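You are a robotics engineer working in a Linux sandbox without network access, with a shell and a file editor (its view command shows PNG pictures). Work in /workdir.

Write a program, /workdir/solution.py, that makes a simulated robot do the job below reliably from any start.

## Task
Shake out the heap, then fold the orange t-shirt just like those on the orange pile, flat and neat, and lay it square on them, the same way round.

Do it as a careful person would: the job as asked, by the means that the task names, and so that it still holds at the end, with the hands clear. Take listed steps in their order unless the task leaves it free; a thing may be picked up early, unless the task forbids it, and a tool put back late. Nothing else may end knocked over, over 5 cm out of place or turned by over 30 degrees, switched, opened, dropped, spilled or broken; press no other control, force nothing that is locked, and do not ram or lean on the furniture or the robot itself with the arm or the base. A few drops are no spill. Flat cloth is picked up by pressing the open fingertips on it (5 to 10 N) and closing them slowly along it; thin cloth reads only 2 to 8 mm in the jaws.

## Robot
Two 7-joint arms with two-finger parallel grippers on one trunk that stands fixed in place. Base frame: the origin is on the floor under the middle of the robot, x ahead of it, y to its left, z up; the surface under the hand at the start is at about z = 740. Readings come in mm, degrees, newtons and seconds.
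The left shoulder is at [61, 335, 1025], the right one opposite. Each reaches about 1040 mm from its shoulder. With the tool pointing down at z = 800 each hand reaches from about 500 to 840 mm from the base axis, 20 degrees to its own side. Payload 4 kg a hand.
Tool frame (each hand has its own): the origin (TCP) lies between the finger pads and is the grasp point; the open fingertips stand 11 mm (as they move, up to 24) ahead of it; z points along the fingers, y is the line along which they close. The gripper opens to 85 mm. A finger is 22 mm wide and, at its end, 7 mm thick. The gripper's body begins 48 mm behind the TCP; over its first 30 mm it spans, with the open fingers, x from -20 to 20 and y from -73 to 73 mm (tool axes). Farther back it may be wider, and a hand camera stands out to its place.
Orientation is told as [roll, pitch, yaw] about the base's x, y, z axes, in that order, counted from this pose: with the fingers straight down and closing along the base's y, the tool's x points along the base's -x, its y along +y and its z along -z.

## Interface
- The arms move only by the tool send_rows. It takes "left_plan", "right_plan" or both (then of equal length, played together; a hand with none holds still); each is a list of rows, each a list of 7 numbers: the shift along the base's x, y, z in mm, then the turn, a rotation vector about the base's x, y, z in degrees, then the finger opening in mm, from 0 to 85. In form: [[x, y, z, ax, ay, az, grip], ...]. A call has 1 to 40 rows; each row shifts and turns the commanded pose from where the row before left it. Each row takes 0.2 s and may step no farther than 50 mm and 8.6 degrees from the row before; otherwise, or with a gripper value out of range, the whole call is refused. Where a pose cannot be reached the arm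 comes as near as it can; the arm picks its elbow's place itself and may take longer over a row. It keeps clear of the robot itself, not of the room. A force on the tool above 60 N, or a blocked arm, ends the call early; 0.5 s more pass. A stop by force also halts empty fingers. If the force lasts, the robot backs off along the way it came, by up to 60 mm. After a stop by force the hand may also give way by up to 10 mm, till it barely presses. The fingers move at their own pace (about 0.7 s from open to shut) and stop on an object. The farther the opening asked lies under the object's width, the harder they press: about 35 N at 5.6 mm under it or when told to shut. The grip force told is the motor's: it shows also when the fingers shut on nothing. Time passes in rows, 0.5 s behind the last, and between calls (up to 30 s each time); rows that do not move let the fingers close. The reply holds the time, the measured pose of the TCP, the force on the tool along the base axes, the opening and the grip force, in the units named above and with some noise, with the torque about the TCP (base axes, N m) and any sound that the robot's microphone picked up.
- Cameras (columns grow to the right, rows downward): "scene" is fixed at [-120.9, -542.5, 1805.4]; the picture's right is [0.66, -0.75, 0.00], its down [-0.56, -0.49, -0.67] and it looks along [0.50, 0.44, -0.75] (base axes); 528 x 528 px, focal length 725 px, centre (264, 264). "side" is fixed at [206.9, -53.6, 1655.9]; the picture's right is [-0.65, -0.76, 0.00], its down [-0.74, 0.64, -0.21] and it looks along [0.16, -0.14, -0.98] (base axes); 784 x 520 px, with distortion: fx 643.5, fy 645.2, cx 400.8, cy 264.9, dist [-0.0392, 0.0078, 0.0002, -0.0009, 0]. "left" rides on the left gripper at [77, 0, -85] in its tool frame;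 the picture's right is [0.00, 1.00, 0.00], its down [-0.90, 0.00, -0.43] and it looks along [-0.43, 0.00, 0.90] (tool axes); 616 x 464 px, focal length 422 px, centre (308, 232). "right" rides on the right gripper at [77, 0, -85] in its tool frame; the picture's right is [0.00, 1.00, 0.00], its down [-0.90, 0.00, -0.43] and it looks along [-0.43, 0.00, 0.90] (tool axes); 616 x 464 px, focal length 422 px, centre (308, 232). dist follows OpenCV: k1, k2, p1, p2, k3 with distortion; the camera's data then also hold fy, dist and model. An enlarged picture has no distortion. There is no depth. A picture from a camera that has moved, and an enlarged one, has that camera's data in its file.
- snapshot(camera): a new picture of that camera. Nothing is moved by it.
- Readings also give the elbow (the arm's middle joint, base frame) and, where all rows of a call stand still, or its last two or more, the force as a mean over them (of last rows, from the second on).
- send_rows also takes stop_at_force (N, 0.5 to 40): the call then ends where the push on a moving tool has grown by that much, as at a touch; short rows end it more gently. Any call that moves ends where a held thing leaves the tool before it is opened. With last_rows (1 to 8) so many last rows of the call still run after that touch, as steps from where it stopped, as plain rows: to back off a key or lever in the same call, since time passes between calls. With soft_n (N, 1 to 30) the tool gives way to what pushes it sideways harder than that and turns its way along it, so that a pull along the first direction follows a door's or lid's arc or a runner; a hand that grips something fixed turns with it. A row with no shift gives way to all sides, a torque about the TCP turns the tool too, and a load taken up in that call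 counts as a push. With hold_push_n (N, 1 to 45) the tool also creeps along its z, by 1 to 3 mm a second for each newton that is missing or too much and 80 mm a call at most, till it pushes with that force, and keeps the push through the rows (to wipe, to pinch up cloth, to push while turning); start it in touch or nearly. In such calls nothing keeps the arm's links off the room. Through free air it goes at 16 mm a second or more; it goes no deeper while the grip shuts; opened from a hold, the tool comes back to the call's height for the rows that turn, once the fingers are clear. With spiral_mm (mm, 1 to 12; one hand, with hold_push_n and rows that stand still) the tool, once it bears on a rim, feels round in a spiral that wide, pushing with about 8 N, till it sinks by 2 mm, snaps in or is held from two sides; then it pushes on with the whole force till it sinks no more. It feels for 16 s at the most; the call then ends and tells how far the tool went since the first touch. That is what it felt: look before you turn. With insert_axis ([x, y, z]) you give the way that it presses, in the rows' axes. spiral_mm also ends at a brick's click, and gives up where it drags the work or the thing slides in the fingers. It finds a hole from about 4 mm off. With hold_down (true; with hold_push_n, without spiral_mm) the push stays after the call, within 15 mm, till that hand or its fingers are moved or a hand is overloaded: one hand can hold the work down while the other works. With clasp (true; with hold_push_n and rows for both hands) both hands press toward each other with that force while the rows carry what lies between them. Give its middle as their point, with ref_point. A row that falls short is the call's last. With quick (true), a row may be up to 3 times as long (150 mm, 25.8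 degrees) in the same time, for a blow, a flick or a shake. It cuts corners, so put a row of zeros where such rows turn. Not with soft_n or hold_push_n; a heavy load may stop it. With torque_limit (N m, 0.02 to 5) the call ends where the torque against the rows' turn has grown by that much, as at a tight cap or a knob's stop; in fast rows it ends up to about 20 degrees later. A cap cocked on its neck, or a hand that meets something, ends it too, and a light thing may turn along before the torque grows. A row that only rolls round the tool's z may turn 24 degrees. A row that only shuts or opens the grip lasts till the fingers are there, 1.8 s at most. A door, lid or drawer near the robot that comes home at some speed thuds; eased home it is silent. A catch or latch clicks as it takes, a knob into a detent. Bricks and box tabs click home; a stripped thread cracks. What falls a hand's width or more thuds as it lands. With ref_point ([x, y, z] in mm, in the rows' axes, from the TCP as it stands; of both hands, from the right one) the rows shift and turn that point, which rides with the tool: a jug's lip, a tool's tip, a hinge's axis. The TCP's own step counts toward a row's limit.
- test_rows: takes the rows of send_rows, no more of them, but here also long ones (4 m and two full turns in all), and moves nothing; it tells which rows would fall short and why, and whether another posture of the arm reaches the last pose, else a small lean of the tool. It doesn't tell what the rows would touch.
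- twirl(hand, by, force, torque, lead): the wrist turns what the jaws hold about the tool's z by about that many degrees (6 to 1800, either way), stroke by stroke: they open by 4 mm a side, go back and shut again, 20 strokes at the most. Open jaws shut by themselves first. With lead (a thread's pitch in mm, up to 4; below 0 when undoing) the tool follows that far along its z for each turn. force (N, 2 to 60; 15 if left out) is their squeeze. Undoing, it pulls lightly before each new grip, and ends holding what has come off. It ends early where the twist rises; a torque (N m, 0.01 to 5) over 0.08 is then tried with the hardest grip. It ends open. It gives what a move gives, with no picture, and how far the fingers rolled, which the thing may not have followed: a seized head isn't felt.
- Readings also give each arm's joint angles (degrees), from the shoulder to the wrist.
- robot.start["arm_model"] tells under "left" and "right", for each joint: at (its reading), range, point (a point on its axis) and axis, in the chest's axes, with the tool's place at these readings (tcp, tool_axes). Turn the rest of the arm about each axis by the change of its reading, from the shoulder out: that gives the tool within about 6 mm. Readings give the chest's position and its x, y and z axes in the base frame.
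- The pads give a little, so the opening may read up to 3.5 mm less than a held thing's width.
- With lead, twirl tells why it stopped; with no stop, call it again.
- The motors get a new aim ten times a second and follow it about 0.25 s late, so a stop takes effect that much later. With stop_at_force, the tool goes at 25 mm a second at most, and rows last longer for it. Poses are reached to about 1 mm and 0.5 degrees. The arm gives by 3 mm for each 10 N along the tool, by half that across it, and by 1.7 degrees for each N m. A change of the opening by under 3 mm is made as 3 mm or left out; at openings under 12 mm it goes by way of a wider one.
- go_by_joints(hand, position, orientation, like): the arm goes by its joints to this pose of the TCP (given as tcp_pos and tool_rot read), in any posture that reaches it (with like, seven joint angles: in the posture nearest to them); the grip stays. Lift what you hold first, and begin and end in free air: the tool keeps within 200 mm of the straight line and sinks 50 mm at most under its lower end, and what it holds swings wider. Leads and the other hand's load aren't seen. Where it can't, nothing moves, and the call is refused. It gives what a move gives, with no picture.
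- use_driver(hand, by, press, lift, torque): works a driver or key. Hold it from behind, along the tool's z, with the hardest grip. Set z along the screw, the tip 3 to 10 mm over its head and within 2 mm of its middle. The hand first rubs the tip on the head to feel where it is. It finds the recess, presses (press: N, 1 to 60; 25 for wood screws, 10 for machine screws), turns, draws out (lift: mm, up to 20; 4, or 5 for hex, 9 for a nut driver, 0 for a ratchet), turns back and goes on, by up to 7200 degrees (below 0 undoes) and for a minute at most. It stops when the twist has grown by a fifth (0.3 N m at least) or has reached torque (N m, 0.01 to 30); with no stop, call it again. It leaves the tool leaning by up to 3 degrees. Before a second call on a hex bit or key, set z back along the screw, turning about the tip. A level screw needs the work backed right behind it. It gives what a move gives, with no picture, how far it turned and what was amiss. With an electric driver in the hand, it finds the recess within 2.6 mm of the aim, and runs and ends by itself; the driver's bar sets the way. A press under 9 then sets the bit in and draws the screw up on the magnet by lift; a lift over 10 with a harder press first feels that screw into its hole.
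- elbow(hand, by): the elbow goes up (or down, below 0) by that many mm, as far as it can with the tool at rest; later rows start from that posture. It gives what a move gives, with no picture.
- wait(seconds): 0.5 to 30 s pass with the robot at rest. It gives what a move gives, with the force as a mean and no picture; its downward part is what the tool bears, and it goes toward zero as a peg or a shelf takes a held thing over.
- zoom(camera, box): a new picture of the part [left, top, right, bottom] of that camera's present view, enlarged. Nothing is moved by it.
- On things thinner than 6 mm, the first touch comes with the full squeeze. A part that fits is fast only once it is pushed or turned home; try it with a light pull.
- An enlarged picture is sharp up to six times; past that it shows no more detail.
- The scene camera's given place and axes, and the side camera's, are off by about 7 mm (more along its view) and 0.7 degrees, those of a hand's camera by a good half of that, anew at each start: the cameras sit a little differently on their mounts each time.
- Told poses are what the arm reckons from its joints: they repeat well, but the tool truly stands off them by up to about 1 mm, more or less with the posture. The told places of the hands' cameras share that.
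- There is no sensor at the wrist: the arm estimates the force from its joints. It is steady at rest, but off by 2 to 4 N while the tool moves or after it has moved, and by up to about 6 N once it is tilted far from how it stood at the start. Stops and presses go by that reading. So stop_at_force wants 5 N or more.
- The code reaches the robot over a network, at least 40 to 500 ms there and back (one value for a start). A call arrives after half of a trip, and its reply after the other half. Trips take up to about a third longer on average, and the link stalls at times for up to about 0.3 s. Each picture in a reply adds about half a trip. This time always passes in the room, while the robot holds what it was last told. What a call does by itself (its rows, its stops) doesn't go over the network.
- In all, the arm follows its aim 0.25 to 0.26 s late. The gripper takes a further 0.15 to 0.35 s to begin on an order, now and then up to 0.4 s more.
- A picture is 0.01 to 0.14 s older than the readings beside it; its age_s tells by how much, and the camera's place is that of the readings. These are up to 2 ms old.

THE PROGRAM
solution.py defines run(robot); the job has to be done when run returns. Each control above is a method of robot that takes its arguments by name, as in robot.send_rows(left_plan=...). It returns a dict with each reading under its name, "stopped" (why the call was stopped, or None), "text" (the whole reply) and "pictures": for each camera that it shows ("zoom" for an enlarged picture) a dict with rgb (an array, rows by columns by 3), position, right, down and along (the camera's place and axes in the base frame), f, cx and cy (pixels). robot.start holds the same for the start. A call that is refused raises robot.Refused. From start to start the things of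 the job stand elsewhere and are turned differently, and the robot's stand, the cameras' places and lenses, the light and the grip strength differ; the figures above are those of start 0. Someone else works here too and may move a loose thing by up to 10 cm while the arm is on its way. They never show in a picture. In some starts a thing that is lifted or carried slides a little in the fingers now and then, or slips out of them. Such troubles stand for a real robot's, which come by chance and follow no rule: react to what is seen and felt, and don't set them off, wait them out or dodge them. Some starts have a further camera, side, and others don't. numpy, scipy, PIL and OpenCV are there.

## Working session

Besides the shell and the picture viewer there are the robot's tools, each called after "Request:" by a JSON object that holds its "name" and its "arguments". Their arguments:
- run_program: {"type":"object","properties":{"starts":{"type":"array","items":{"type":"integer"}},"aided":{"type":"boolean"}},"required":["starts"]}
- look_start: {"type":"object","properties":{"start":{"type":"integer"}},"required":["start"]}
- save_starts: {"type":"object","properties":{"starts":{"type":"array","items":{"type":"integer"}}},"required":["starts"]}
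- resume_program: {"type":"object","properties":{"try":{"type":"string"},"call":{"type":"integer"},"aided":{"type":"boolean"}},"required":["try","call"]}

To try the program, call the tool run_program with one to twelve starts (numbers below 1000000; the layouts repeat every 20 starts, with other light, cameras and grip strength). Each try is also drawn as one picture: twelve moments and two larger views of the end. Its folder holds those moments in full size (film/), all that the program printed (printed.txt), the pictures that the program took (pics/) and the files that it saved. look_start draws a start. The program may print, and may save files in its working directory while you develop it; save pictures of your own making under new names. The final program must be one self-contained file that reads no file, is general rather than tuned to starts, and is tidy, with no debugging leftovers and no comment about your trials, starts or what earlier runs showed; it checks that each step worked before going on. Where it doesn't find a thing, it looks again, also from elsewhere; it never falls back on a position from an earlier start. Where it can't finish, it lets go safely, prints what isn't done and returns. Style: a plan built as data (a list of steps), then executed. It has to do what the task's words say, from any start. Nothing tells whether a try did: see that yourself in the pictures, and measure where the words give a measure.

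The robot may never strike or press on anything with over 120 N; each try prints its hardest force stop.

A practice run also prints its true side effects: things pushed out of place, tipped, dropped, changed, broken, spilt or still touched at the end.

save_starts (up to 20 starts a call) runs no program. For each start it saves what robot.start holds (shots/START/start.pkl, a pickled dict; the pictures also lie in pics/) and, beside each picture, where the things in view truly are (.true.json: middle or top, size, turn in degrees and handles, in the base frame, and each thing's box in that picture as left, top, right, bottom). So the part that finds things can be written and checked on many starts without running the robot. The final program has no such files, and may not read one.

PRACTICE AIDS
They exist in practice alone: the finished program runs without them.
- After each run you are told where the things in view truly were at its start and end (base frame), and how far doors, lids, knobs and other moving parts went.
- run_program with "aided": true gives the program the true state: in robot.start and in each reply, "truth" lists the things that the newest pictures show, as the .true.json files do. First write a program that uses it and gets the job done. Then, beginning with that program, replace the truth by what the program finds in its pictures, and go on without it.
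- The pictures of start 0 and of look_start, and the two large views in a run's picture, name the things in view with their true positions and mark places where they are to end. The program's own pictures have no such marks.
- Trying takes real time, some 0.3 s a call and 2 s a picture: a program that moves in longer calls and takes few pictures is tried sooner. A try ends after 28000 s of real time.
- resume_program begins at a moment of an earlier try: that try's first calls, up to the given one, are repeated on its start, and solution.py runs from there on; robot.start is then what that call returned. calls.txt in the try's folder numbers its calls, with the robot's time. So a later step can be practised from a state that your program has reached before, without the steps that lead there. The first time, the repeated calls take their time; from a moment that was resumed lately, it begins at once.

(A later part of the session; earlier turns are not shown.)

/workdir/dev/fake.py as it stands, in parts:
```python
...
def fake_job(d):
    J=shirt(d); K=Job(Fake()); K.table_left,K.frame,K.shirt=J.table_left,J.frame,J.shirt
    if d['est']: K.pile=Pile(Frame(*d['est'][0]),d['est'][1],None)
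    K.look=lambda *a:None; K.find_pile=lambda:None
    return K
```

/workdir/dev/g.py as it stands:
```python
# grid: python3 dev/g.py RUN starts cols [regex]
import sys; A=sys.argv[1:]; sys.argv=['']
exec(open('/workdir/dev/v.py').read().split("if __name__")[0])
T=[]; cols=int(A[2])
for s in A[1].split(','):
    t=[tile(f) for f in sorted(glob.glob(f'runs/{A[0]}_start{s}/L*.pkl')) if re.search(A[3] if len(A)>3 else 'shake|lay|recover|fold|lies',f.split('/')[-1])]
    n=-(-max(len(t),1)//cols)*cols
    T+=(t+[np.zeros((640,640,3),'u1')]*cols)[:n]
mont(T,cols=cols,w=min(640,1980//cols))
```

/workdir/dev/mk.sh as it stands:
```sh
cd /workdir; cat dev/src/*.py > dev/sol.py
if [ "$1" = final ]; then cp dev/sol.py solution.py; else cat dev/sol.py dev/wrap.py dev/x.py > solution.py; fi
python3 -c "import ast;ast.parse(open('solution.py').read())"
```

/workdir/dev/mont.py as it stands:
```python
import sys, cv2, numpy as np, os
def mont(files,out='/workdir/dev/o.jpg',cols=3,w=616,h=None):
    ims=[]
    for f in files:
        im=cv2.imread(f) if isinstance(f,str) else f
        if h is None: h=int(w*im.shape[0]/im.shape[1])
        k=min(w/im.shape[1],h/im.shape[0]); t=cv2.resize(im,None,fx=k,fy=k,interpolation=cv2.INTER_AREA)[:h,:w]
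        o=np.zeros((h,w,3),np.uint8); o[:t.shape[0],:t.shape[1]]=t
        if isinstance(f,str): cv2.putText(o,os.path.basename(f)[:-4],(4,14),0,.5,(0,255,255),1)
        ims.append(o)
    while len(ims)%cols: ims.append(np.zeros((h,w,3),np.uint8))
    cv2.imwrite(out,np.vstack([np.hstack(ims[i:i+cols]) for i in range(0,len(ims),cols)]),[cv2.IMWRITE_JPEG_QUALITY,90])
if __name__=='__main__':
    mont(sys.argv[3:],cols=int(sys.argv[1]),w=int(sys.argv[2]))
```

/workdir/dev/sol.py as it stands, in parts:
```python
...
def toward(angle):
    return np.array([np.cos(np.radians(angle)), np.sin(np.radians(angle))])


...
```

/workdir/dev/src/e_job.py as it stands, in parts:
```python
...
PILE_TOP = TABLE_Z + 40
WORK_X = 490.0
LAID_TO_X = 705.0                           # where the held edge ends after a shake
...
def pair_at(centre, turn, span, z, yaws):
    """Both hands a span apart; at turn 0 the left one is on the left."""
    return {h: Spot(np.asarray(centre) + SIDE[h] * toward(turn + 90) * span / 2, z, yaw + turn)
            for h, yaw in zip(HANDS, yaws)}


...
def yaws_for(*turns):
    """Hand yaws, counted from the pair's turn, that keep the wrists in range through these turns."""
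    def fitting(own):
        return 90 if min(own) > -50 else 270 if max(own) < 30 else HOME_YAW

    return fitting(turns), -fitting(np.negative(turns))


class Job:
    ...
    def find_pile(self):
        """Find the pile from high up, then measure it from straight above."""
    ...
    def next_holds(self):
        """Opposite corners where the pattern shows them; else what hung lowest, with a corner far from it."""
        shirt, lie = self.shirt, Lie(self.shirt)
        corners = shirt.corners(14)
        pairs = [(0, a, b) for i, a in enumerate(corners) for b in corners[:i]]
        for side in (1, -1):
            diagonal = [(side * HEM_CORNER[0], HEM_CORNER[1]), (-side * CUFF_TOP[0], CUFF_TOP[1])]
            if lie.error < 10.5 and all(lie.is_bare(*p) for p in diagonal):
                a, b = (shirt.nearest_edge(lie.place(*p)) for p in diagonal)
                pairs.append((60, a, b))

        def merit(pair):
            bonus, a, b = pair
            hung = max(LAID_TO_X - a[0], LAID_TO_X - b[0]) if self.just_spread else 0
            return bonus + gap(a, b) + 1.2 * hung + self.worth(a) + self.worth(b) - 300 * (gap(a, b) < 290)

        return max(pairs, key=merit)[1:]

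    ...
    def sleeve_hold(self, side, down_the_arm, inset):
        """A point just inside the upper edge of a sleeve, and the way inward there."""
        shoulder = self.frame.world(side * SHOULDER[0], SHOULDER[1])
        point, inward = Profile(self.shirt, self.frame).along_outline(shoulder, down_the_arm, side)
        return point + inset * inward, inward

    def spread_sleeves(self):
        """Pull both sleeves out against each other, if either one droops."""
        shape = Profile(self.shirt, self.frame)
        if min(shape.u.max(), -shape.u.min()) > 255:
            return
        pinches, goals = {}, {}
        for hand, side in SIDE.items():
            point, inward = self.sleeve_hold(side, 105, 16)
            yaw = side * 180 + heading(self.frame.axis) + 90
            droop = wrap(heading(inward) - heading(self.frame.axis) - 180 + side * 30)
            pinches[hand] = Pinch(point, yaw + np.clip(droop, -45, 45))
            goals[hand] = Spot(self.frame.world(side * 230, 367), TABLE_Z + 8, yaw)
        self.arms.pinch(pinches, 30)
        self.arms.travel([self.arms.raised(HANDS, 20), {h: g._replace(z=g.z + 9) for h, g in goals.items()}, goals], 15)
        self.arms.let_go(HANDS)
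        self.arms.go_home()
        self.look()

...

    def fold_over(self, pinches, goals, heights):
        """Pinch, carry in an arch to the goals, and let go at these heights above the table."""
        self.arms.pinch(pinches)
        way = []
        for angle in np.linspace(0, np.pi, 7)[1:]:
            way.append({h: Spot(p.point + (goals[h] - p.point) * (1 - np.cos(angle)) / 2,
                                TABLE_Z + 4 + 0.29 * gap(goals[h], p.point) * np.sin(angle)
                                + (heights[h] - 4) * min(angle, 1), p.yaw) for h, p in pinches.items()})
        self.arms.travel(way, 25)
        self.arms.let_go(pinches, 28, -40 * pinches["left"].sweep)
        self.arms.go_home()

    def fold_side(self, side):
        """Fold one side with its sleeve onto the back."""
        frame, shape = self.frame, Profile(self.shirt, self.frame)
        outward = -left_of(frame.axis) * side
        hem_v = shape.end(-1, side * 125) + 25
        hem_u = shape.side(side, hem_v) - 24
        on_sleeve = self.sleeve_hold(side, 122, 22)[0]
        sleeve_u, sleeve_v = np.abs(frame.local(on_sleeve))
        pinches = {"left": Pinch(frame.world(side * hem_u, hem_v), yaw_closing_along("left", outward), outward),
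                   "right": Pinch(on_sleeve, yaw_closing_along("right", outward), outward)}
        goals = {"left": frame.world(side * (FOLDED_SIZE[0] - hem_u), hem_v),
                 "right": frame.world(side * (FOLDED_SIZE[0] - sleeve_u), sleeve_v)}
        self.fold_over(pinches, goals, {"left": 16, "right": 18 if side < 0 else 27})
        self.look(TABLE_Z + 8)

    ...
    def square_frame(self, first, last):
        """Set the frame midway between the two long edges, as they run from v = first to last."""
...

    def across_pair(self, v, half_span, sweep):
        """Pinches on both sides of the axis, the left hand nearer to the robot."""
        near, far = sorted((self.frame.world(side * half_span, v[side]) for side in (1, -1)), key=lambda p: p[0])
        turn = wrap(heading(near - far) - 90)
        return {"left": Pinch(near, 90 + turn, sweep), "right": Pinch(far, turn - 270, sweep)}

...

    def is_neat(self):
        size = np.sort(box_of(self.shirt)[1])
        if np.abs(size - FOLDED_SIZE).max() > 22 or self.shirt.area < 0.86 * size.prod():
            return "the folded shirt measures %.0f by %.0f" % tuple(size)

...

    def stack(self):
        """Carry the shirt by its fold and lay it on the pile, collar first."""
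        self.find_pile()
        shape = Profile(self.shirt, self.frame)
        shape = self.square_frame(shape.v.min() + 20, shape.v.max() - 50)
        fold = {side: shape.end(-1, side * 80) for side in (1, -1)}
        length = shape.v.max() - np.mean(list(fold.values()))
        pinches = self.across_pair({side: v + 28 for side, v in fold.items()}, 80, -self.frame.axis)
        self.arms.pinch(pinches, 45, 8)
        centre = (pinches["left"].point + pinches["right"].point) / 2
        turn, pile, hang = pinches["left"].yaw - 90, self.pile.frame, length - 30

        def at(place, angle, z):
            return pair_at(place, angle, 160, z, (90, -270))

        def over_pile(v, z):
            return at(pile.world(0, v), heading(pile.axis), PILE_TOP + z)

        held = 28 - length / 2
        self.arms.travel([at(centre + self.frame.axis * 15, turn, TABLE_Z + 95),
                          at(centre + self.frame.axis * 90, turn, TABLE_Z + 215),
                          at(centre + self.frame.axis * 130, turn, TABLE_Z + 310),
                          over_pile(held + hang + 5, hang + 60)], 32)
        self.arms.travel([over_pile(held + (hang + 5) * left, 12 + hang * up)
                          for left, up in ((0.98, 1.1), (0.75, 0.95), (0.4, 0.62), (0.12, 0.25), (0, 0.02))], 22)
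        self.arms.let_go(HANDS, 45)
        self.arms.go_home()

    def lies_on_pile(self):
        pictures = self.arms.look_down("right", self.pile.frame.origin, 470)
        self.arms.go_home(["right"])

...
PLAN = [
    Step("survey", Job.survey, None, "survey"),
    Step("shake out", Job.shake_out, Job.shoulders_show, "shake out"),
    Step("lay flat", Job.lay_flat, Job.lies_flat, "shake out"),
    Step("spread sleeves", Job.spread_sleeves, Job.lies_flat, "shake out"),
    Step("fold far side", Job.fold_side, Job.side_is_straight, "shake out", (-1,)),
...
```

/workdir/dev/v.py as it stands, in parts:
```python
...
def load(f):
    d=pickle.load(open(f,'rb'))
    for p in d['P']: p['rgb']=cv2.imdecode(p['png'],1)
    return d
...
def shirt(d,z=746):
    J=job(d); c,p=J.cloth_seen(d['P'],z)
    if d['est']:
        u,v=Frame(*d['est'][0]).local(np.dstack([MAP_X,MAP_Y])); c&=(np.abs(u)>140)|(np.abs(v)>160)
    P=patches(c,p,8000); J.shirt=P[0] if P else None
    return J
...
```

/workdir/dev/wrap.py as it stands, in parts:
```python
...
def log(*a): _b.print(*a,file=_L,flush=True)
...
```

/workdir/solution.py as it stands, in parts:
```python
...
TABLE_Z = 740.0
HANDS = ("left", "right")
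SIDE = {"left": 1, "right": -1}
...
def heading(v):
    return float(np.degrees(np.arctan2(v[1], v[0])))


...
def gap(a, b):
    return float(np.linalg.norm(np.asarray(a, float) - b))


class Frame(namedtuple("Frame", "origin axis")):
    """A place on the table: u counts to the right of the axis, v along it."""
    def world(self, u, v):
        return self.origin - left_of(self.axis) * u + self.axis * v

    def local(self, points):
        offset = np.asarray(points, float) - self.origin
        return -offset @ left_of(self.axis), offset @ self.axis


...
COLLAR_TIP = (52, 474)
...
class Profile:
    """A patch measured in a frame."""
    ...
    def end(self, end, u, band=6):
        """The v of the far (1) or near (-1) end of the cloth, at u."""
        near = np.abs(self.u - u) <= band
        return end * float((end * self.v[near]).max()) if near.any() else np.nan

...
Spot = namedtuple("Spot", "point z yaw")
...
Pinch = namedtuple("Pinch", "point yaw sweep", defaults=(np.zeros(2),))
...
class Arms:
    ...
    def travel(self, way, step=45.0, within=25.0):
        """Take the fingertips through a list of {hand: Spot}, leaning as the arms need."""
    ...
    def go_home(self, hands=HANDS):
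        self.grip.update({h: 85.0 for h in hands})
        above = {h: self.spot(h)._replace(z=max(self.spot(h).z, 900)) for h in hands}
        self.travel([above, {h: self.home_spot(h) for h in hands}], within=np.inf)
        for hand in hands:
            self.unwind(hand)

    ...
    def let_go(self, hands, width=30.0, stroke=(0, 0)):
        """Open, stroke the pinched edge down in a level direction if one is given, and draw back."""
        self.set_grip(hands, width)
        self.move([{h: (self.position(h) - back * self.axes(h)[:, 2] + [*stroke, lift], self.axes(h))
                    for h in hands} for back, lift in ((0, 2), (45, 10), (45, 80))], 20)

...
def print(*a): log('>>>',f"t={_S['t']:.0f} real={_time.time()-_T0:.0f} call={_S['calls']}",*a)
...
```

View /workdir/dev/o.jpg

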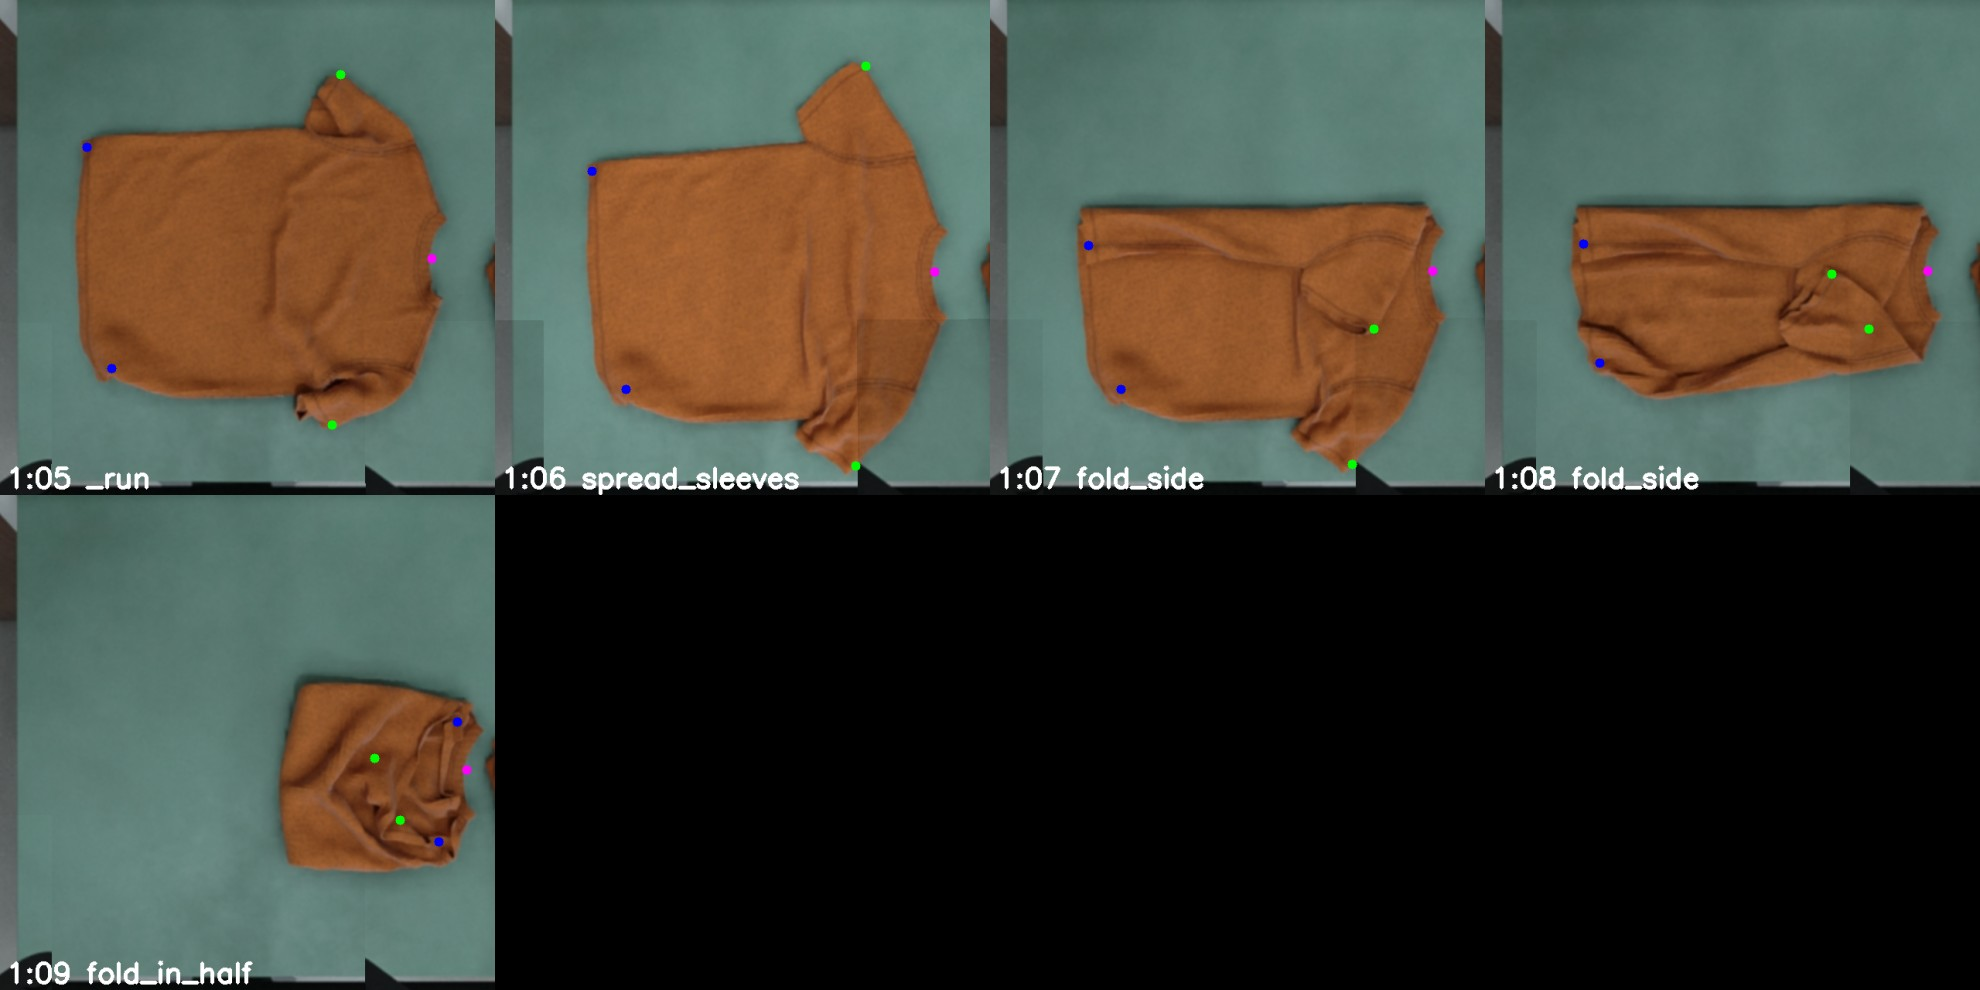

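```bash
cd /workdir && grep -v TRUTH runs/022_start1/log.txt | sed -n '/^#32/,/^#39/p;/^#71/,/^#77/p' | cut -c1-260; grep TRUTH runs/022_start1/log.txt | cut -c1-260 | tail -7; python3 - <<'EOF'
import sys; sys.argv=['']
exec(open('/workdir/dev/v.py').read().split("if __name__")[0])
T=[]
for f in sorted(glob.glob('runs/022_start1/L*.pkl'))[-4:-1]:
    d=load(f); T.append(np.ascontiguousarray(d['P'][1]['rgb'][60:400,130:530,::-1]))
mont(T,cols=3,w=660)
EOF
```

```text
#32  travel<pinch<spread_sleeves t=266.2 r=438  | l [ 291 -130  787] [  0   0 142] F[-0.9, -0.9, 0.9] w30.4 j[ 47  49 -28  90  28  48 -48] | r [ 694 -136  786] [   0    0 -156] F[-0.5, -0.9, -1.1] w29.6 j[17 63  0 50 -1 67  7] 
#33  pinch<spread_sleeves t=268.0 r=443  | l [ 292 -130  768] [  0   0 142] F[-0.9, 0.1, 2.4] w30.4 j[ 47  50 -27  91  29  46 -48] | r [ 695 -136  769] [   0    0 -156] F[-0.1, -0.1, 0.9] w29.6 j[17 64  0 51 -1 66  7] 
#34  pinch<spread_sleeves t=279.8 r=484  | l [ 293 -130  768] [  0   0 142] F[-0.8, -0.2, 6.9] w3.6 j[ 48  50 -26  91  29  45 -49] | r [ 695 -135  769] [   0    0 -156] F[-0.7, 2.5, 7.1] w4.0 j[17 64  0 51 -1 65  7] 
#35  travel<spread_sleeves t=282.3 r=493  | l [ 248 -158  768] [   0    0 -179] F[-1.5, 0.1, 5.9] w3.1 j[ 59  49 -16  90  17  44 -83] | r [ 708 -153  767] [   0    0 -179] F[-1.2, -1.5, 1.8] w3.6 j[ 17  66   5  47  -5  68 -12] 
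#36  set_grip<let_go<spread_sleeves t=284.2 r=499  | l [ 248 -158  768] [   0    0 -179] F[-1.8, -0.4, 1.3] w30.4 j[ 59  49 -16  90  17  44 -83] | r [ 708 -153  766] [   0    0 -179] F[-0.5, -0.9, -0.4] w29.6 j[ 17  66   5  47  -5  68 -12] 
#37  let_go<spread_sleeves t=286.4 r=503  | l [ 248 -156  890] [   0    0 -179] F[-0.8, 0.1, -1.1] w30.4 j[ 57  38 -19  84  12  60 -79] | r [ 708 -153  889] [   0    0 -179] F[-0.7, -0.8, -2.1] w29.6 j[ 17  59   5  38  -4  83 -13] 
#38  travel<go_home<spread_sleeves t=291.7 r=505  | l [ 400  500 1022] [  0   0 110] F[-0.5, -1.6, 0.3] w85.3 j[-27  11   0  98   0  70  97] | r [ 401 -499 1022] [   0    0 -110] F[0.8, -0.2, -1.6] w84.8 j[-31  12  -5  98   1  70  96] 
#39  travel<look_down<look_down<look<spread_sleeves t=294.2 r=506  | l [ 428  268 1172] [  0   0 150] F[0.1, 0.1, -0.4] w85.3 j[  1   9 -10  74   2  98  19] 
#71  travel<pinch<fold_over<fold_in_half t=371.1 r=602  | l [349 162 785] [   0    0 -172] F[-1.7, -1.3, -0.4] w31.5 j[ 16  33 -18 126  25  24 -63] | r [507 186 788] [   0    0 -172] F[-2.4, -0.2, -1.1] w31.9 j[ 46  67 -11  42  10  72 -45] 
#72  pinch<fold_over<fold_in_half t=372.8 r=607  | l [349 161 768] [   0    0 -172] F[-0.4, -0.1, 3.2] w31.5 j[ 19  35 -16 127  26  21 -65] | r [507 185 769] [   0    0 -172] F[-0.2, -1.6, -0.2] w32.3 j[ 46  68 -10  43  10  70 -45] 
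#73  pinch<fold_over<fold_in_half t=375.2 r=616  | l [350 146 768] [   0    0 -172] F[-1.8, -0.1, 7.8] w3.6 j[ 21  36 -16 126  26  21 -66] | r [509 172 768] [   0    0 -172] F[-1.6, 0.9, 7.2] w6.1 j[ 44  66 -10  47  10  67 -45] 
#74  travel<fold_over<fold_in_half t=380.3 r=633  | l [ 367 -231  787] [   0    0 -172] F[-0.1, -1.0, -0.2] w3.6 j[ 53  61 -20  57  19  65 -80] | r [ 526 -223  782] [   0    0 -172] F[-1.0, 1.1, 0.1] w3.1 j[  6  43 -11  99  12  40 -15] 
#75  set_grip<let_go<fold_over<fold_in_half t=381.8 r=637  | l [ 367 -231  787] [   0    0 -172] F[-0.5, -1.0, -0.2] w27.5 j[ 53  61 -20  57  19  65 -80] | r [ 526 -223  782] [   0    0 -172] F[-0.9, 1.0, -0.3] w27.9 j[  6  43 -11  99  12  40 -15] 
#76  let_go<fold_over<fold_in_half t=385.2 r=644  | l [ 369 -270  912] [   0    0 -172] F[-0.8, 0.3, -0.4] w27.5 j[ 58  61 -19  33  16  88 -76] | r [ 529 -263  908] [   0    0 -172] F[-0.9, -1.1, -1.7] w28.3 j[ -1  31 -14  92   9  58  -7] 
#77  travel<go_home<fold_over<fold_in_half t=390.0 r=646  | l [ 399  501 1023] [  0   0 110] F[-0.8, -2.2, -1.6] w85.3 j[-53  14 -32  98   7  71  89] | r [ 398 -500 1023] [   0    0 -110] F[-0.3, -1.4, -2.8] w85.3 j[-44  13 -22  98   5  71  92] 
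TRUTH 4 survey call=24 {'centre': [483.0, -41.0, 746.0], 'own_corners': [[343.0, 170.0, 742.0], [629.0, 202.0, 742.0], [723.0, -126.0, 744.0], [270.0, -115.0, 741.0]], 'neck': [485.0, -244.0, 742.0], 'lies_open': 0.88, 'top_z': 775.0, 'corners': [[320.0, -210.
TRUTH 5 _run call=30 {'centre': [483.0, -41.0, 746.0], 'own_corners': [[343.0, 170.0, 742.0], [629.0, 202.0, 742.0], [723.0, -126.0, 744.0], [270.0, -115.0, 741.0]], 'neck': [485.0, -244.0, 742.0], 'lies_open': 0.88, 'top_z': 775.0, 'corners': [[320.0, -210.0,
TRUTH 6 spread_sleeves call=43 {'centre': [459.0, -58.0, 745.0], 'own_corners': [[316.0, 145.0, 742.0], [598.0, 189.0, 742.0], [734.0, -165.0, 744.0], [217.0, -152.0, 741.0]], 'neck': [468.0, -254.0, 742.0], 'lies_open': 0.9, 'top_z': 774.0, 'corners': [[298.0
TRUTH 7 fold_side call=56 {'centre': [425.0, -58.0, 746.0], 'own_corners': [[316.0, 145.0, 742.0], [502.0, 187.0, 752.0], [394.0, -182.0, 752.0], [219.0, -154.0, 741.0]], 'neck': [469.0, -258.0, 742.0], 'lies_open': 0.68, 'top_z': 775.0, 'corners': [[299.0, 15
TRUTH 8 fold_side call=69 {'centre': [445.0, -55.0, 748.0], 'own_corners': [[350.0, 166.0, 742.0], [504.0, 187.0, 753.0], [394.0, -182.0, 751.0], [465.0, -134.0, 763.0]], 'neck': [469.0, -258.0, 742.0], 'lies_open': 0.55, 'top_z': 772.0, 'corners': [[343.0, 17
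TRUTH 9 fold_in_half call=82 {'centre': [460.0, -166.0, 753.0], 'own_corners': [[371.0, -253.0, 762.0], [526.0, -277.0, 764.0], [399.0, -203.0, 748.0], [479.0, -170.0, 758.0]], 'neck': [464.0, -289.0, 742.0], 'lies_open': 0.3, 'top_z': 795.0, 'corners': [[355.
TRUTH 10 find_pile call=88 {'centre': [460.0, -166.0, 753.0], 'own_corners': [[371.0, -253.0, 762.0], [526.0, -277.0, 764.0], [399.0, -203.0, 748.0], [479.0, -170.0, 758.0]], 'neck': [464.0, -289.0, 742.0], 'lies_open': 0.3, 'top_z': 795.0, 'corners': [[355.0,
```

View /workdir/runs/022_start1/film.png

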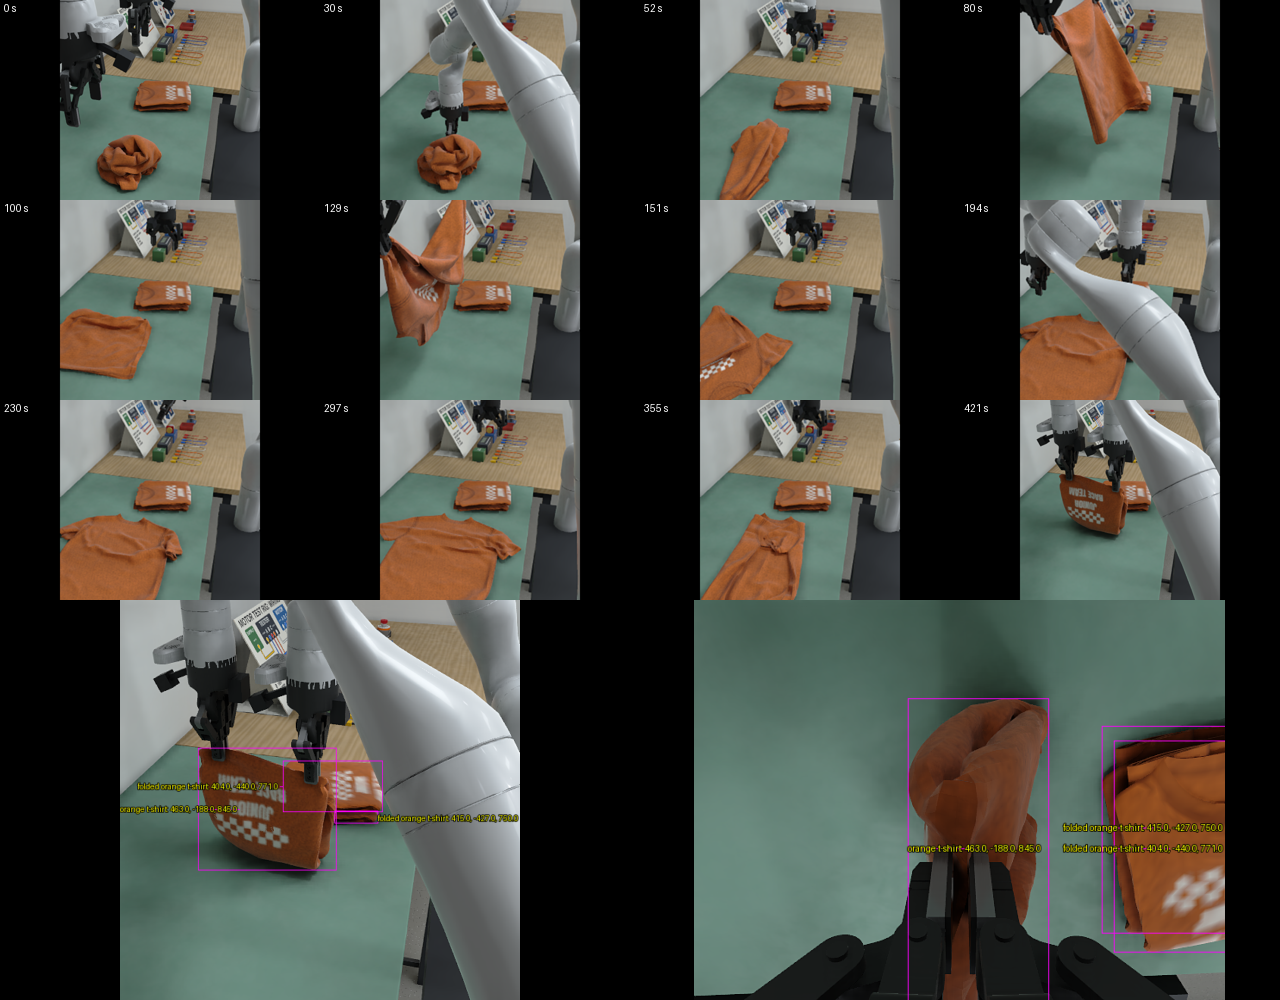

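```bash
cd /workdir && python3 - <<'EOF'
p='dev/src/e_job.py'; s=open(p).read()
s=s.replace("WORK_X = 490.0","WORK_X = 495.0")
s=s.replace("self.sleeve_hold(side, 105, 16)","self.sleeve_hold(side, 122, 15)").replace("self.frame.world(side * 230, 367)","self.frame.world(side * 243, 360)")
s=s.replace('''        for side in (1, -1):
            if min(shape.side(side, v) for v in range(30, 400, 20)) < 140:
                return "a side is turned under"
''','''        if min(shape.side(1, v) + shape.side(-1, v) for v in range(20, 400, 20)) < 320:
            return "a side is turned under"
        for side in (1, -1):
''')
a=s.index("    def fold_over("); b=s.index("    def fold_side(")
s=s[:a]+'''    def fold_over(self, pinches, goals, heights, arch, width=32.0):
        """Pinch, carry in an arch to the goals, and let go at these heights above the table."""
        self.arms.pinch(pinches, width)
        way = []
        for angle in np.linspace(0, np.pi, 7)[1:]:
            way.append({h: Spot(p.point + (goals[h] - p.point) * (1 - np.cos(angle)) / 2,
                                TABLE_Z + 4 + arch * gap(goals[h], p.point) * np.sin(angle) ** 1.5
                                + (heights[h] - 4) * angle / np.pi, p.yaw) for h, p in pinches.items()})
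        self.arms.travel(way, 25)
        self.arms.let_go(pinches, 28, -32 * pinches["left"].sweep)
        self.arms.go_home()

'''.replace("np.sin(angle) ** 1.5","abs(np.sin(angle)) ** 1.5")+s[b:]
s=s.replace('{"left": 16, "right": 18 if side < 0 else 27})','{"left": 16, "right": 18 if side < 0 else 27}, 0.34)')
a=s.index("    def across_pair("); b=s.index("    def is_neat(")
s=s[:a]+'''    def end_pinches(self, end, half_span, inset):
        """Pinches at the collar's end (1) or the other (-1), the hands on their own sides as seen from there."""
        shape = Profile(self.shirt, self.frame)
        turn = heading(self.frame.axis)
        yaws = yaws_for(turn) if end > 0 else (90, -270)
        return {h: Pinch(self.frame.world(-side * half_span, shape.end(end, -side * half_span) - end * inset),
                         yaw + turn, end * self.frame.axis) for (h, side), yaw in zip(SIDE.items(), yaws)}

    def fold_in_half(self):
        """Fold the collar's end over, until its tips stand just beyond the hem."""
        shape = self.square_frame(30, 420)
        hem = np.median([shape.end(-1, u) for u in range(-80, 81, 20)])
        top = np.mean([shape.end(1, side * COLLAR_TIP[0], 12) for side in (1, -1)])
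        pinches = self.end_pinches(1, 86, 32)
        places = {h: self.frame.local(p.point) for h, p in pinches.items()}
        goals = {h: self.frame.world(u, hem - 16 + top - v) for h, (u, v) in places.items()}
        self.fold_over(pinches, goals, dict.fromkeys(HANDS, 32), 0.45, 42)
        self.look(TABLE_Z + 15)
        self.frame = Frame(self.shirt.centre, -self.frame.axis)
        self.square_frame(-90, 70)

'''+s[b:]
a=s.index("    def stack("); b=s.index("    def lies_on_pile(")
s=s[:a]+'''    def stack(self):
        """Carry the shirt by its fold and lay it on the pile, collar first."""
        self.find_pile()
        shape = Profile(self.shirt, self.frame)
        length = shape.v.max() - np.mean([shape.end(-1, u) for u in (-80, 80)])
        pinches = self.end_pinches(-1, 80, 28)
        self.arms.pinch(pinches, 45, 8)
        centre = (pinches["left"].point + pinches["right"].point) / 2
        turn, pile, hang = heading(self.frame.axis), self.pile.frame, length - 30

        def at(place, angle, z):
            return pair_at(place, angle, 160, z, (90, -270))

        def over_pile(v, z):
            return at(pile.world(0, v), heading(pile.axis), PILE_TOP + z)

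        held = 28 - length / 2
        self.arms.travel([at(centre + self.frame.axis * 15, turn, TABLE_Z + 95),
                          at(centre + self.frame.axis * 90, turn, TABLE_Z + 195),
                          at(centre + self.frame.axis * 130, turn, TABLE_Z + 245),
                          at(self.middle - [30, 0], turn / 3, TABLE_Z + 300),
                          over_pile(held + hang + 5, hang + 60)], 32)
        self.arms.travel([over_pile(held + (hang + 5) * left, 12 + hang * up)
                          for left, up in ((0.98, 1.1), (0.75, 0.95), (0.4, 0.62), (0.12, 0.25), (0, 0.02))], 22)
        self.arms.let_go(HANDS, 45)
        self.arms.go_home()

'''+s[b:]
open(p,'w').write(s)
EOF
cat > dev/x.py <<'EOF'
def _run(R):
    job=Job(R)
    job.table_left=300.; job.find_pile(); job.look(); job.frame=Frame(np.array([485.,220]),np.array([0,-1.]))
    for st in PLAN[6:]:
        st.action(job,*st.args); print(st.name, st.check(job,*st.args))
    job.arms.travel([{'right':Spot(job.pile.frame.world(0,-200),950,-180)}]); R.snapshot(camera='right'); job.arms.go_home()
EOF
bash dev/mk.sh; cat > dev/t.py <<'EOF'
exec(open('/workdir/dev/fake.py').read())
d=load('runs/021_start1/L09_fold_side.pkl'); K=fake_job(d); op=K.arms.pinch
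def pinch(p,*a): print(p); op(p,*a)
K.arms.pinch=pinch; print(d['yl'])
sh=K.shirt
def look(*a): K.shirt=shirt(load('runs/022_start1/L09_fold_in_half.pkl')).shirt
K.look=look
K.fold_in_half(); print(K.frame); K.stack()
EOF
python3 dev/t.py; sed -n '/def run/,$p' runs/013_start1/solution.py | cut -c1-250
```

```text
296.0
{'left': Pinch(point=array([ 568.8, -209.9]), yaw=181.99906875069928, sweep=array([ 0., -1.])), 'right': Pinch(point=array([ 396.4, -202.2]), yaw=-178.00093124930072, sweep=array([ 0., -1.]))}
Frame(origin=array([ 454.8, -167.5]), axis=array([0., 1.]))
{'left': Pinch(point=array([ 372.1, -251. ]), yaw=178.1539386650556, sweep=array([-0., -1.])), 'right': Pinch(point=array([ 531.6, -266.9]), yaw=-181.8460613349444, sweep=array([-0., -1.]))}
def run(robot):
    b=Bot4(robot); b.yc=yc=0
    tg=dict(left=(A([383.,78]),-X,90),right=(A([392.,-84]),-X,-270))
    b.nip(tg,w=45,push=8)
    b.off=dict(left=90,right=-270); D=162
    c,f,e=PC,PF,PE; R=208
    b.carry([b.pair([400,0],0,D,840),b.pair([470,0],0,D,950),b.pair([520,-30],0,D,1050)],step=30,tag='place lift')
    b.snap('scene','held')
    s1=-95; s0=s1+R+5
    b.carry([b.pair(c+e*s0,f,D,1050)],step=30,tag='place over')
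    b.snap('scene','over')
    b.carry([b.pair(c+e*(s0-(R+5)*u),f,D,792+R*v) for u,v in((0.02,1.1),(.25,.95),(.6,.62),(.88,.25),(1,0.02))],step=20,tag='place lay')
    b.snap('scene','down')
    letgo(b,tg,45); pileview(b,c)
```

Request:
{"name": "resume_program", "arguments": {"try": "007_start1", "call": 171, "aided": true}}

```text
start 1: the program ran to its end; ended at 451 s after 53 calls; force stops 0; side effects: none; picture: runs/023_start1/film.png
truly, at the start (base frame, mm): orange t-shirt middle [417.0, -16.0, 777.0], its own corners (two of the hem, then the upper outer ends) [[405.0, 52.0, 742.0], [435.0, 8.0, 742.0], [427.0, -127.0, 741.0], [354.0, -2.0, 745.0]], the middle of its top edge [410.0, -50.0, 797.0], 16% lying open; folded orange t-shirt middle [404.0, -440.0, 771.0], turned -77.0 degrees; folded orange t-shirt middle [415.0, -427.0, 750.0], turned -80.0 degrees
truly, at the end (base frame, mm): orange t-shirt middle [403.0, -449.0, 796.0], its own corners (two of the hem, then the upper outer ends) [[471.0, -389.0, 793.0], [507.0, -482.0, 790.0], [444.0, -457.0, 786.0], [400.0, -367.0, 793.0]], the middle of its top edge [518.0, -433.0, 783.0], 27% lying open; folded orange t-shirt middle [404.0, -440.0, 771.0], turned -77.0 degrees; folded orange t-shirt middle [415.0, -427.0, 750.0], turned -80.0 degrees; yellow plug middle [439.0, -849.0, 745.0], turned -90.0 degrees
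t 450.5
```

```bash
cd /workdir; python3 dev/g.py 023 1 3 '_run|sleev|fold|lies'; grep -v TRUTH runs/023_start1/log.txt | grep 'fold_over\|stack\|>>>\|Err' | grep -v look_down | cut -c1-300;  grep TRUTH runs/023_start1/log.txt | cut -c1-400 | tail -4
```

```text
#18  travel<pinch<fold_over<fold_in_half t=364.9 r=605  | l [ 558 -220  786] [  6   5 180] F[-1.0, -0.1, -0.5] w42.4 j[ 48  70   3  35  -3  68 -46] | r [ 388 -213  786] [  0   0 180] F[-1.2, -1.0, 0.4] w42.4 j[  8  33 -16 124  21  26 -40] 
#19  pinch<fold_over<fold_in_half t=366.6 r=609  | l [ 559 -220  771] [  6   5 180] F[-0.9, 0.3, 1.0] w42.4 j[ 48  71   3  35  -3  66 -46] | r [ 388 -213  767] [  0   0 180] F[-0.5, -0.6, 0.7] w42.4 j[ 10  36 -14 124  22  22 -41] 
#20  pinch<fold_over<fold_in_half t=368.8 r=617  | l [ 559 -203  771] [  6   6 180] F[-1.5, -1.3, 5.0] w4.0 j[ 47  68   2  42  -3  62 -45] | r [ 389 -194  768] [  0   0 180] F[0.5, -1.7, 7.3] w3.6 j[ 12  36 -13 123  21  22 -43] 
#21  travel<fold_over<fold_in_half t=375.4 r=660  | l [563 194 789] [  0   0 180] F[-1.4, -2.1, 1.0] w3.6 j[ 16  46   2  89  -1  46 -14] | r [391 186 790] [  0   0 180] F[-1.3, -2.4, 0.0] w3.1 j[ 49  57 -17  66  16  60 -68] 
#22  set_grip<let_go<fold_over<fold_in_half t=376.9 r=665  | l [563 194 789] [  0   0 180] F[-1.1, -1.5, -0.1] w27.5 j[ 16  46   2  89  -1  46 -14] | r [391 186 790] [  0   0 180] F[-1.7, -2.2, -0.5] w28.3 j[ 49  57 -17  66  16  60 -68] 
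#23  let_go<fold_over<fold_in_half t=380.1 r=670  | l [563 225 913] [  0   0 180] F[0.5, -0.2, -0.4] w27.5 j[ 12  35   0  83   1  62 -12] | r [391 218 915] [  0   0 180] F[-0.3, -1.2, -0.9] w28.3 j[ 52  54 -19  48  15  81 -66] 
#24  travel<go_home<fold_over<fold_in_half t=384.8 r=671  | l [ 400  501 1023] [  0   0 110] F[-0.8, -0.3, -0.3] w85.3 j[-34  12  -8  97   2  71  95] | r [ 400 -501 1023] [   0    0 -110] F[-1.7, 0.1, -1.0] w85.3 j[-45  13 -22  97   5  71  91] 
>>> t=395 real=676 call=30 fold in half None
#36  travel<go_home<find_pile<stack t=404.8 r=680  | r [ 400 -500 1021] [   0    0 -110] F[-0.2, -0.5, -1.5] w85.3 j[-51  14 -30  97   7  71  90] 
#37  travel<pinch<stack t=409.0 r=683  | l [389  14 786] [  0   0 174] F[-1.0, -1.6, 0.5] w45.1 j[ 33  41 -16 103  16  38 -52] | r [549   9 786] [  0   0 175] F[-0.9, -1.8, -2.1] w45.1 j[ 40  54  11  72 -11  56 -33] 
#38  pinch<stack t=410.7 r=689  | l [390  14 771] [  0   0 174] F[0.3, -1.8, 2.8] w45.6 j[ 34  43 -14 103  17  36 -53] | r [549   9 771] [  0   0 175] F[0.6, -0.1, 1.3] w45.1 j[ 40  55  11  72 -11  54 -33] 
#39  pinch<stack t=412.6 r=696  | l [393  31 774] [  0   0 174] F[-1.2, -3.2, 9.3] w7.1 j[ 32  42 -15 106  17  34 -51] | r [552  29 771] [  0   0 175] F[-1.7, -0.9, 8.3] w6.3 j[ 41  56  11  68 -11  56 -34] 
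#40  travel<stack t=420.0 r=726  | l [ 490 -328 1046] [-11  27 100] F[-1.6, -1.4, 0.3] w6.7 j[ 49  53 -28  34  27  68  12] | r [ 527 -495 1050] [ -7   4 102] F[-0.5, 1.7, -0.7] w6.1 j[  5  22  37  82 -15  72 -46] 
#41  travel<stack t=424.7 r=747  | l [ 304 -378  823] [ -1   9 102] F[0.7, -0.5, 5.3] w6.7 j[ 65  70 -26  32  27  72  -1] | r [ 338 -538  818] [  0   0 102] F[-0.1, 0.4, 2.4] w6.1 j[-15  29  30 124 -26  33 -14] 
#42  set_grip<let_go<stack t=427.1 r=758  | l [ 303 -378  823] [ -2   9 102] F[-1.3, -0.7, 1.1] w44.3 j[ 65  70 -26  32  27  72  -2] | r [ 338 -538  817] [  0   0 102] F[-0.2, -0.1, 1.4] w44.7 j[-15  29  30 124 -26  33 -14] 
#43  let_go<stack t=429.4 r=764  | l [ 300 -371  942] [ -1   9 102] F[-1.3, 0.0, 1.0] w44.3 j[ 68  66 -26  16  24  90   3] | r [ 338 -538  942] [  0   0 102] F[0.7, 1.2, -1.2] w44.7 j[ -5  14  39 114 -11  55 -28] 
#44  travel<go_home<stack t=435.3 r=765  | l [ 400  499 1023] [  0   0 110] F[-1.5, -0.8, 0.3] w84.8 j[-34  12  -9  98   2  70  95] | r [ 400 -500 1022] [   0    0 -110] F[0.6, 0.0, -1.4] w84.8 j[-16  11  12  99  -2  70  99] 
>>> t=444 real=770 call=50 stack None
TRUTH 3 _run call=16 {'centre': [478.0, -31.0, 748.0], 'own_corners': [[414.0, 190.0, 763.0], [542.0, 209.0, 752.0], [478.0, -141.0, 752.0], [496.0, -142.0, 762.0]], 'neck': [487.0, -231.0, 742.0], 'lies_open': 0.51, 'top_z': 772.0, 'corners': [[392.0, 219.0, 750.0], [387.0, -224.0, 748.0], [575.0, -232.0, 745.0], [588.0, 214.0, 744.0]]}
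TRUTH 4 fold_in_half call=29 {'centre': [476.0, 107.0, 755.0], 'own_corners': [[423.0, 188.0, 755.0], [542.0, 205.0, 751.0], [492.0, 154.0, 746.0], [389.0, 112.0, 753.0]], 'neck': [501.0, 205.0, 757.0], 'lies_open': 0.26, 'top_z': 782.0, 'corners': [[366.0, 9.0, 751.0], [576.0, 1.0, 759.0], [592.0, 204.0, 742.0], [394.0, 220.0, 751.0]]}
TRUTH 5 find_pile call=35 {'centre': [476.0, 107.0, 755.0], 'own_corners': [[423.0, 188.0, 755.0], [542.0, 205.0, 751.0], [492.0, 154.0, 746.0], [389.0, 112.0, 753.0]], 'neck': [501.0, 205.0, 757.0], 'lies_open': 0.26, 'top_z': 782.0, 'corners': [[366.0, 9.0, 751.0], [576.0, 1.0, 759.0], [592.0, 204.0, 742.0], [394.0, 220.0, 751.0]]}
TRUTH 6 lies_on_pile call=49 {'centre': [403.0, -449.0, 796.0], 'own_corners': [[471.0, -389.0, 793.0], [507.0, -482.0, 790.0], [444.0, -457.0, 786.0], [400.0, -367.0, 793.0]], 'neck': [518.0, -433.0, 783.0], 'lies_open': 0.27, 'top_z': 824.0, 'corners': [[281.0, -373.0, 814.0], [332.0, -568.0, 805.0], [531.0, -541.0, 793.0], [489.0, -337.0, 805.0]]}
```

View /workdir/dev/o.jpg

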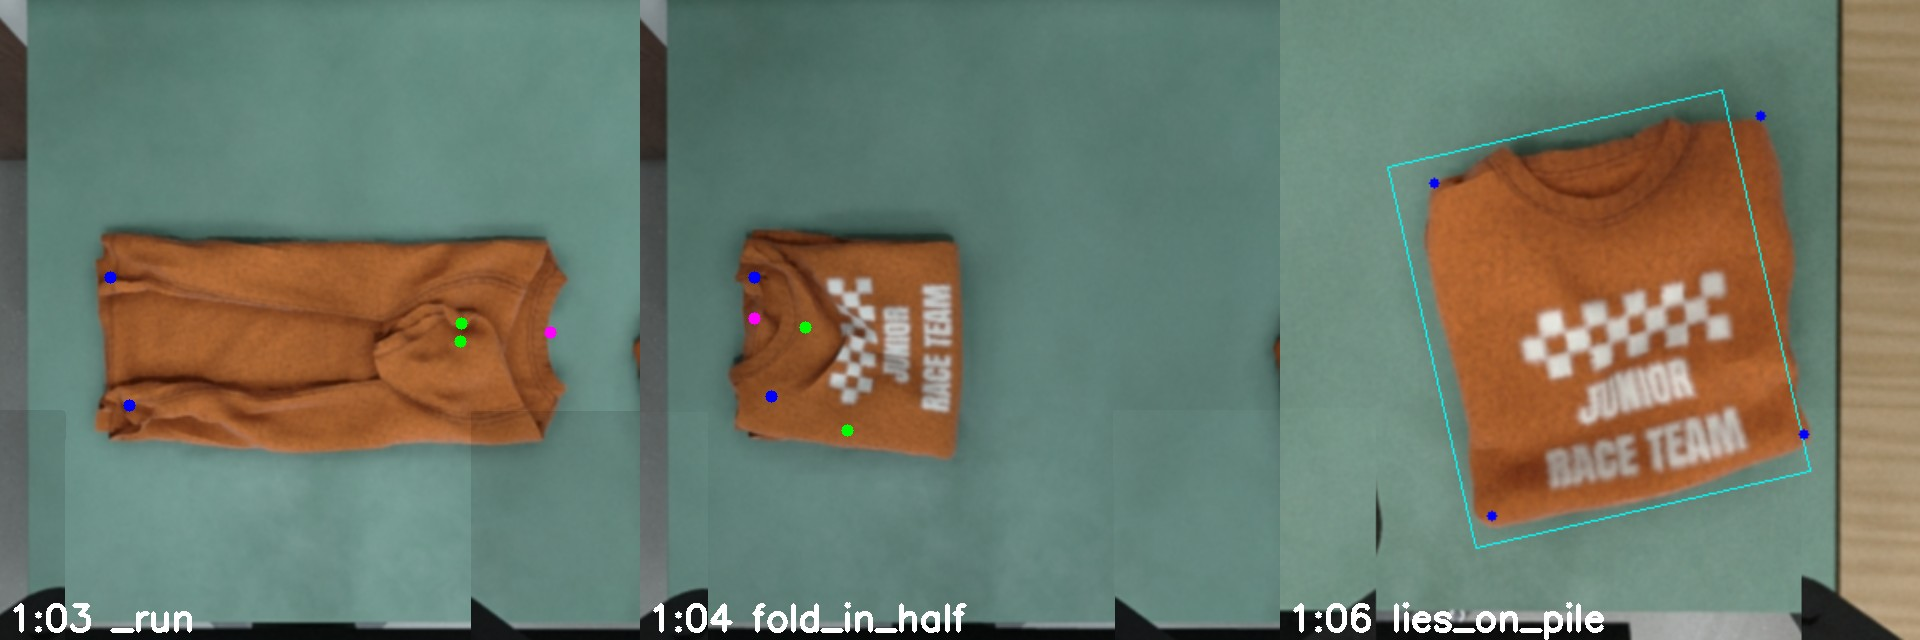

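```bash
cd /workdir && python3 - <<'EOF'
p='dev/src/e_job.py'; s=open(p).read()
s=s.replace("arch * gap(goals[h], p.point) * abs(np.sin(angle)) ** 1.5","arch * gap(goals[h], p.point) * np.sin(angle)")
s=s.replace('else 27}, 0.34)','else 27}, 0.3)').replace("dict.fromkeys(HANDS, 32), 0.45, 42)","dict.fromkeys(HANDS, 30), 0.21, 42)")
s=s.replace("hem - 16 + top - v","hem - 30 + top - v")
a=s.index("    def stack("); b=s.index("    def lies_on_pile(")
s=s[:a]+'''    def stack(self):
        """Carry the shirt by its fold and lay it on the pile, collar first."""
        self.find_pile()
        shape, pile = Profile(self.shirt, self.frame), self.pile.frame
        first, last = np.mean([shape.end(-1, u) for u in (-80, 80)]), shape.v.max()
        pinches = self.end_pinches(-1, 80, 28)
        self.arms.pinch(pinches, 45, 8)
        hang = {h: last - self.frame.local(p.point)[1] for h, p in pinches.items()}

        def held(place, turn, floor, out, up):
            """The hands, when the collar is at a place and they are these shares of the length behind and above it."""
            frame = Frame(place, toward(turn))
            return {h: Spot(frame.world(-SIDE[h] * 80, -out * hang[h]), floor + 14 + up * hang[h], yaw + turn)
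                    for h, yaw in zip(HANDS, (90, -270))}

        collar, turn = self.frame.world(0, last), heading(self.frame.axis)
        aim = pile.world(0, (last - first) / 2), heading(pile.axis), PILE_TOP
        self.arms.travel([held(collar, turn, TABLE_Z, out, up) for out, up in ((0.93, 0.38), (0.6, 0.85), (0.4, 1.08))]
                         + [held(self.middle - [30, 0], turn / 3, TABLE_Z + 75, 0, 1), held(*aim, 0, 1.2)], 32)
        self.arms.travel([held(*aim, out, up)
                          for out, up in ((0, 1.05), (0.24, 0.93), (0.6, 0.61), (0.88, 0.24), (1, 0.02))], 22)
        self.arms.let_go(HANDS, 45)
        self.arms.go_home()

'''+s[b:]
open(p,'w').write(s)
EOF
cat > dev/x.py <<'EOF'
MOST_STEPS=15
def prepare(R):
    global SHOULDER_HOLD
    k=int(abs(R.start['left_tcp_pos'][0]*10+R.start['right_tcp_pos'][2]*10))%2
    SHOULDER_HOLD=[130.,150.][k]; log('VARIANT',SHOULDER_HOLD)
EOF
bash dev/mk.sh; python3 dev/t.py
```

```text
296.0
{'left': Pinch(point=array([ 568.8, -209.9]), yaw=181.99906875069928, sweep=array([ 0., -1.])), 'right': Pinch(point=array([ 396.4, -202.2]), yaw=-178.00093124930072, sweep=array([ 0., -1.]))}
Frame(origin=array([ 454.8, -167.5]), axis=array([0., 1.]))
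{'left': Pinch(point=array([ 372.1, -251. ]), yaw=178.1539386650556, sweep=array([-0., -1.])), 'right': Pinch(point=array([ 531.6, -266.9]), yaw=-181.8460613349444, sweep=array([-0., -1.]))}
```

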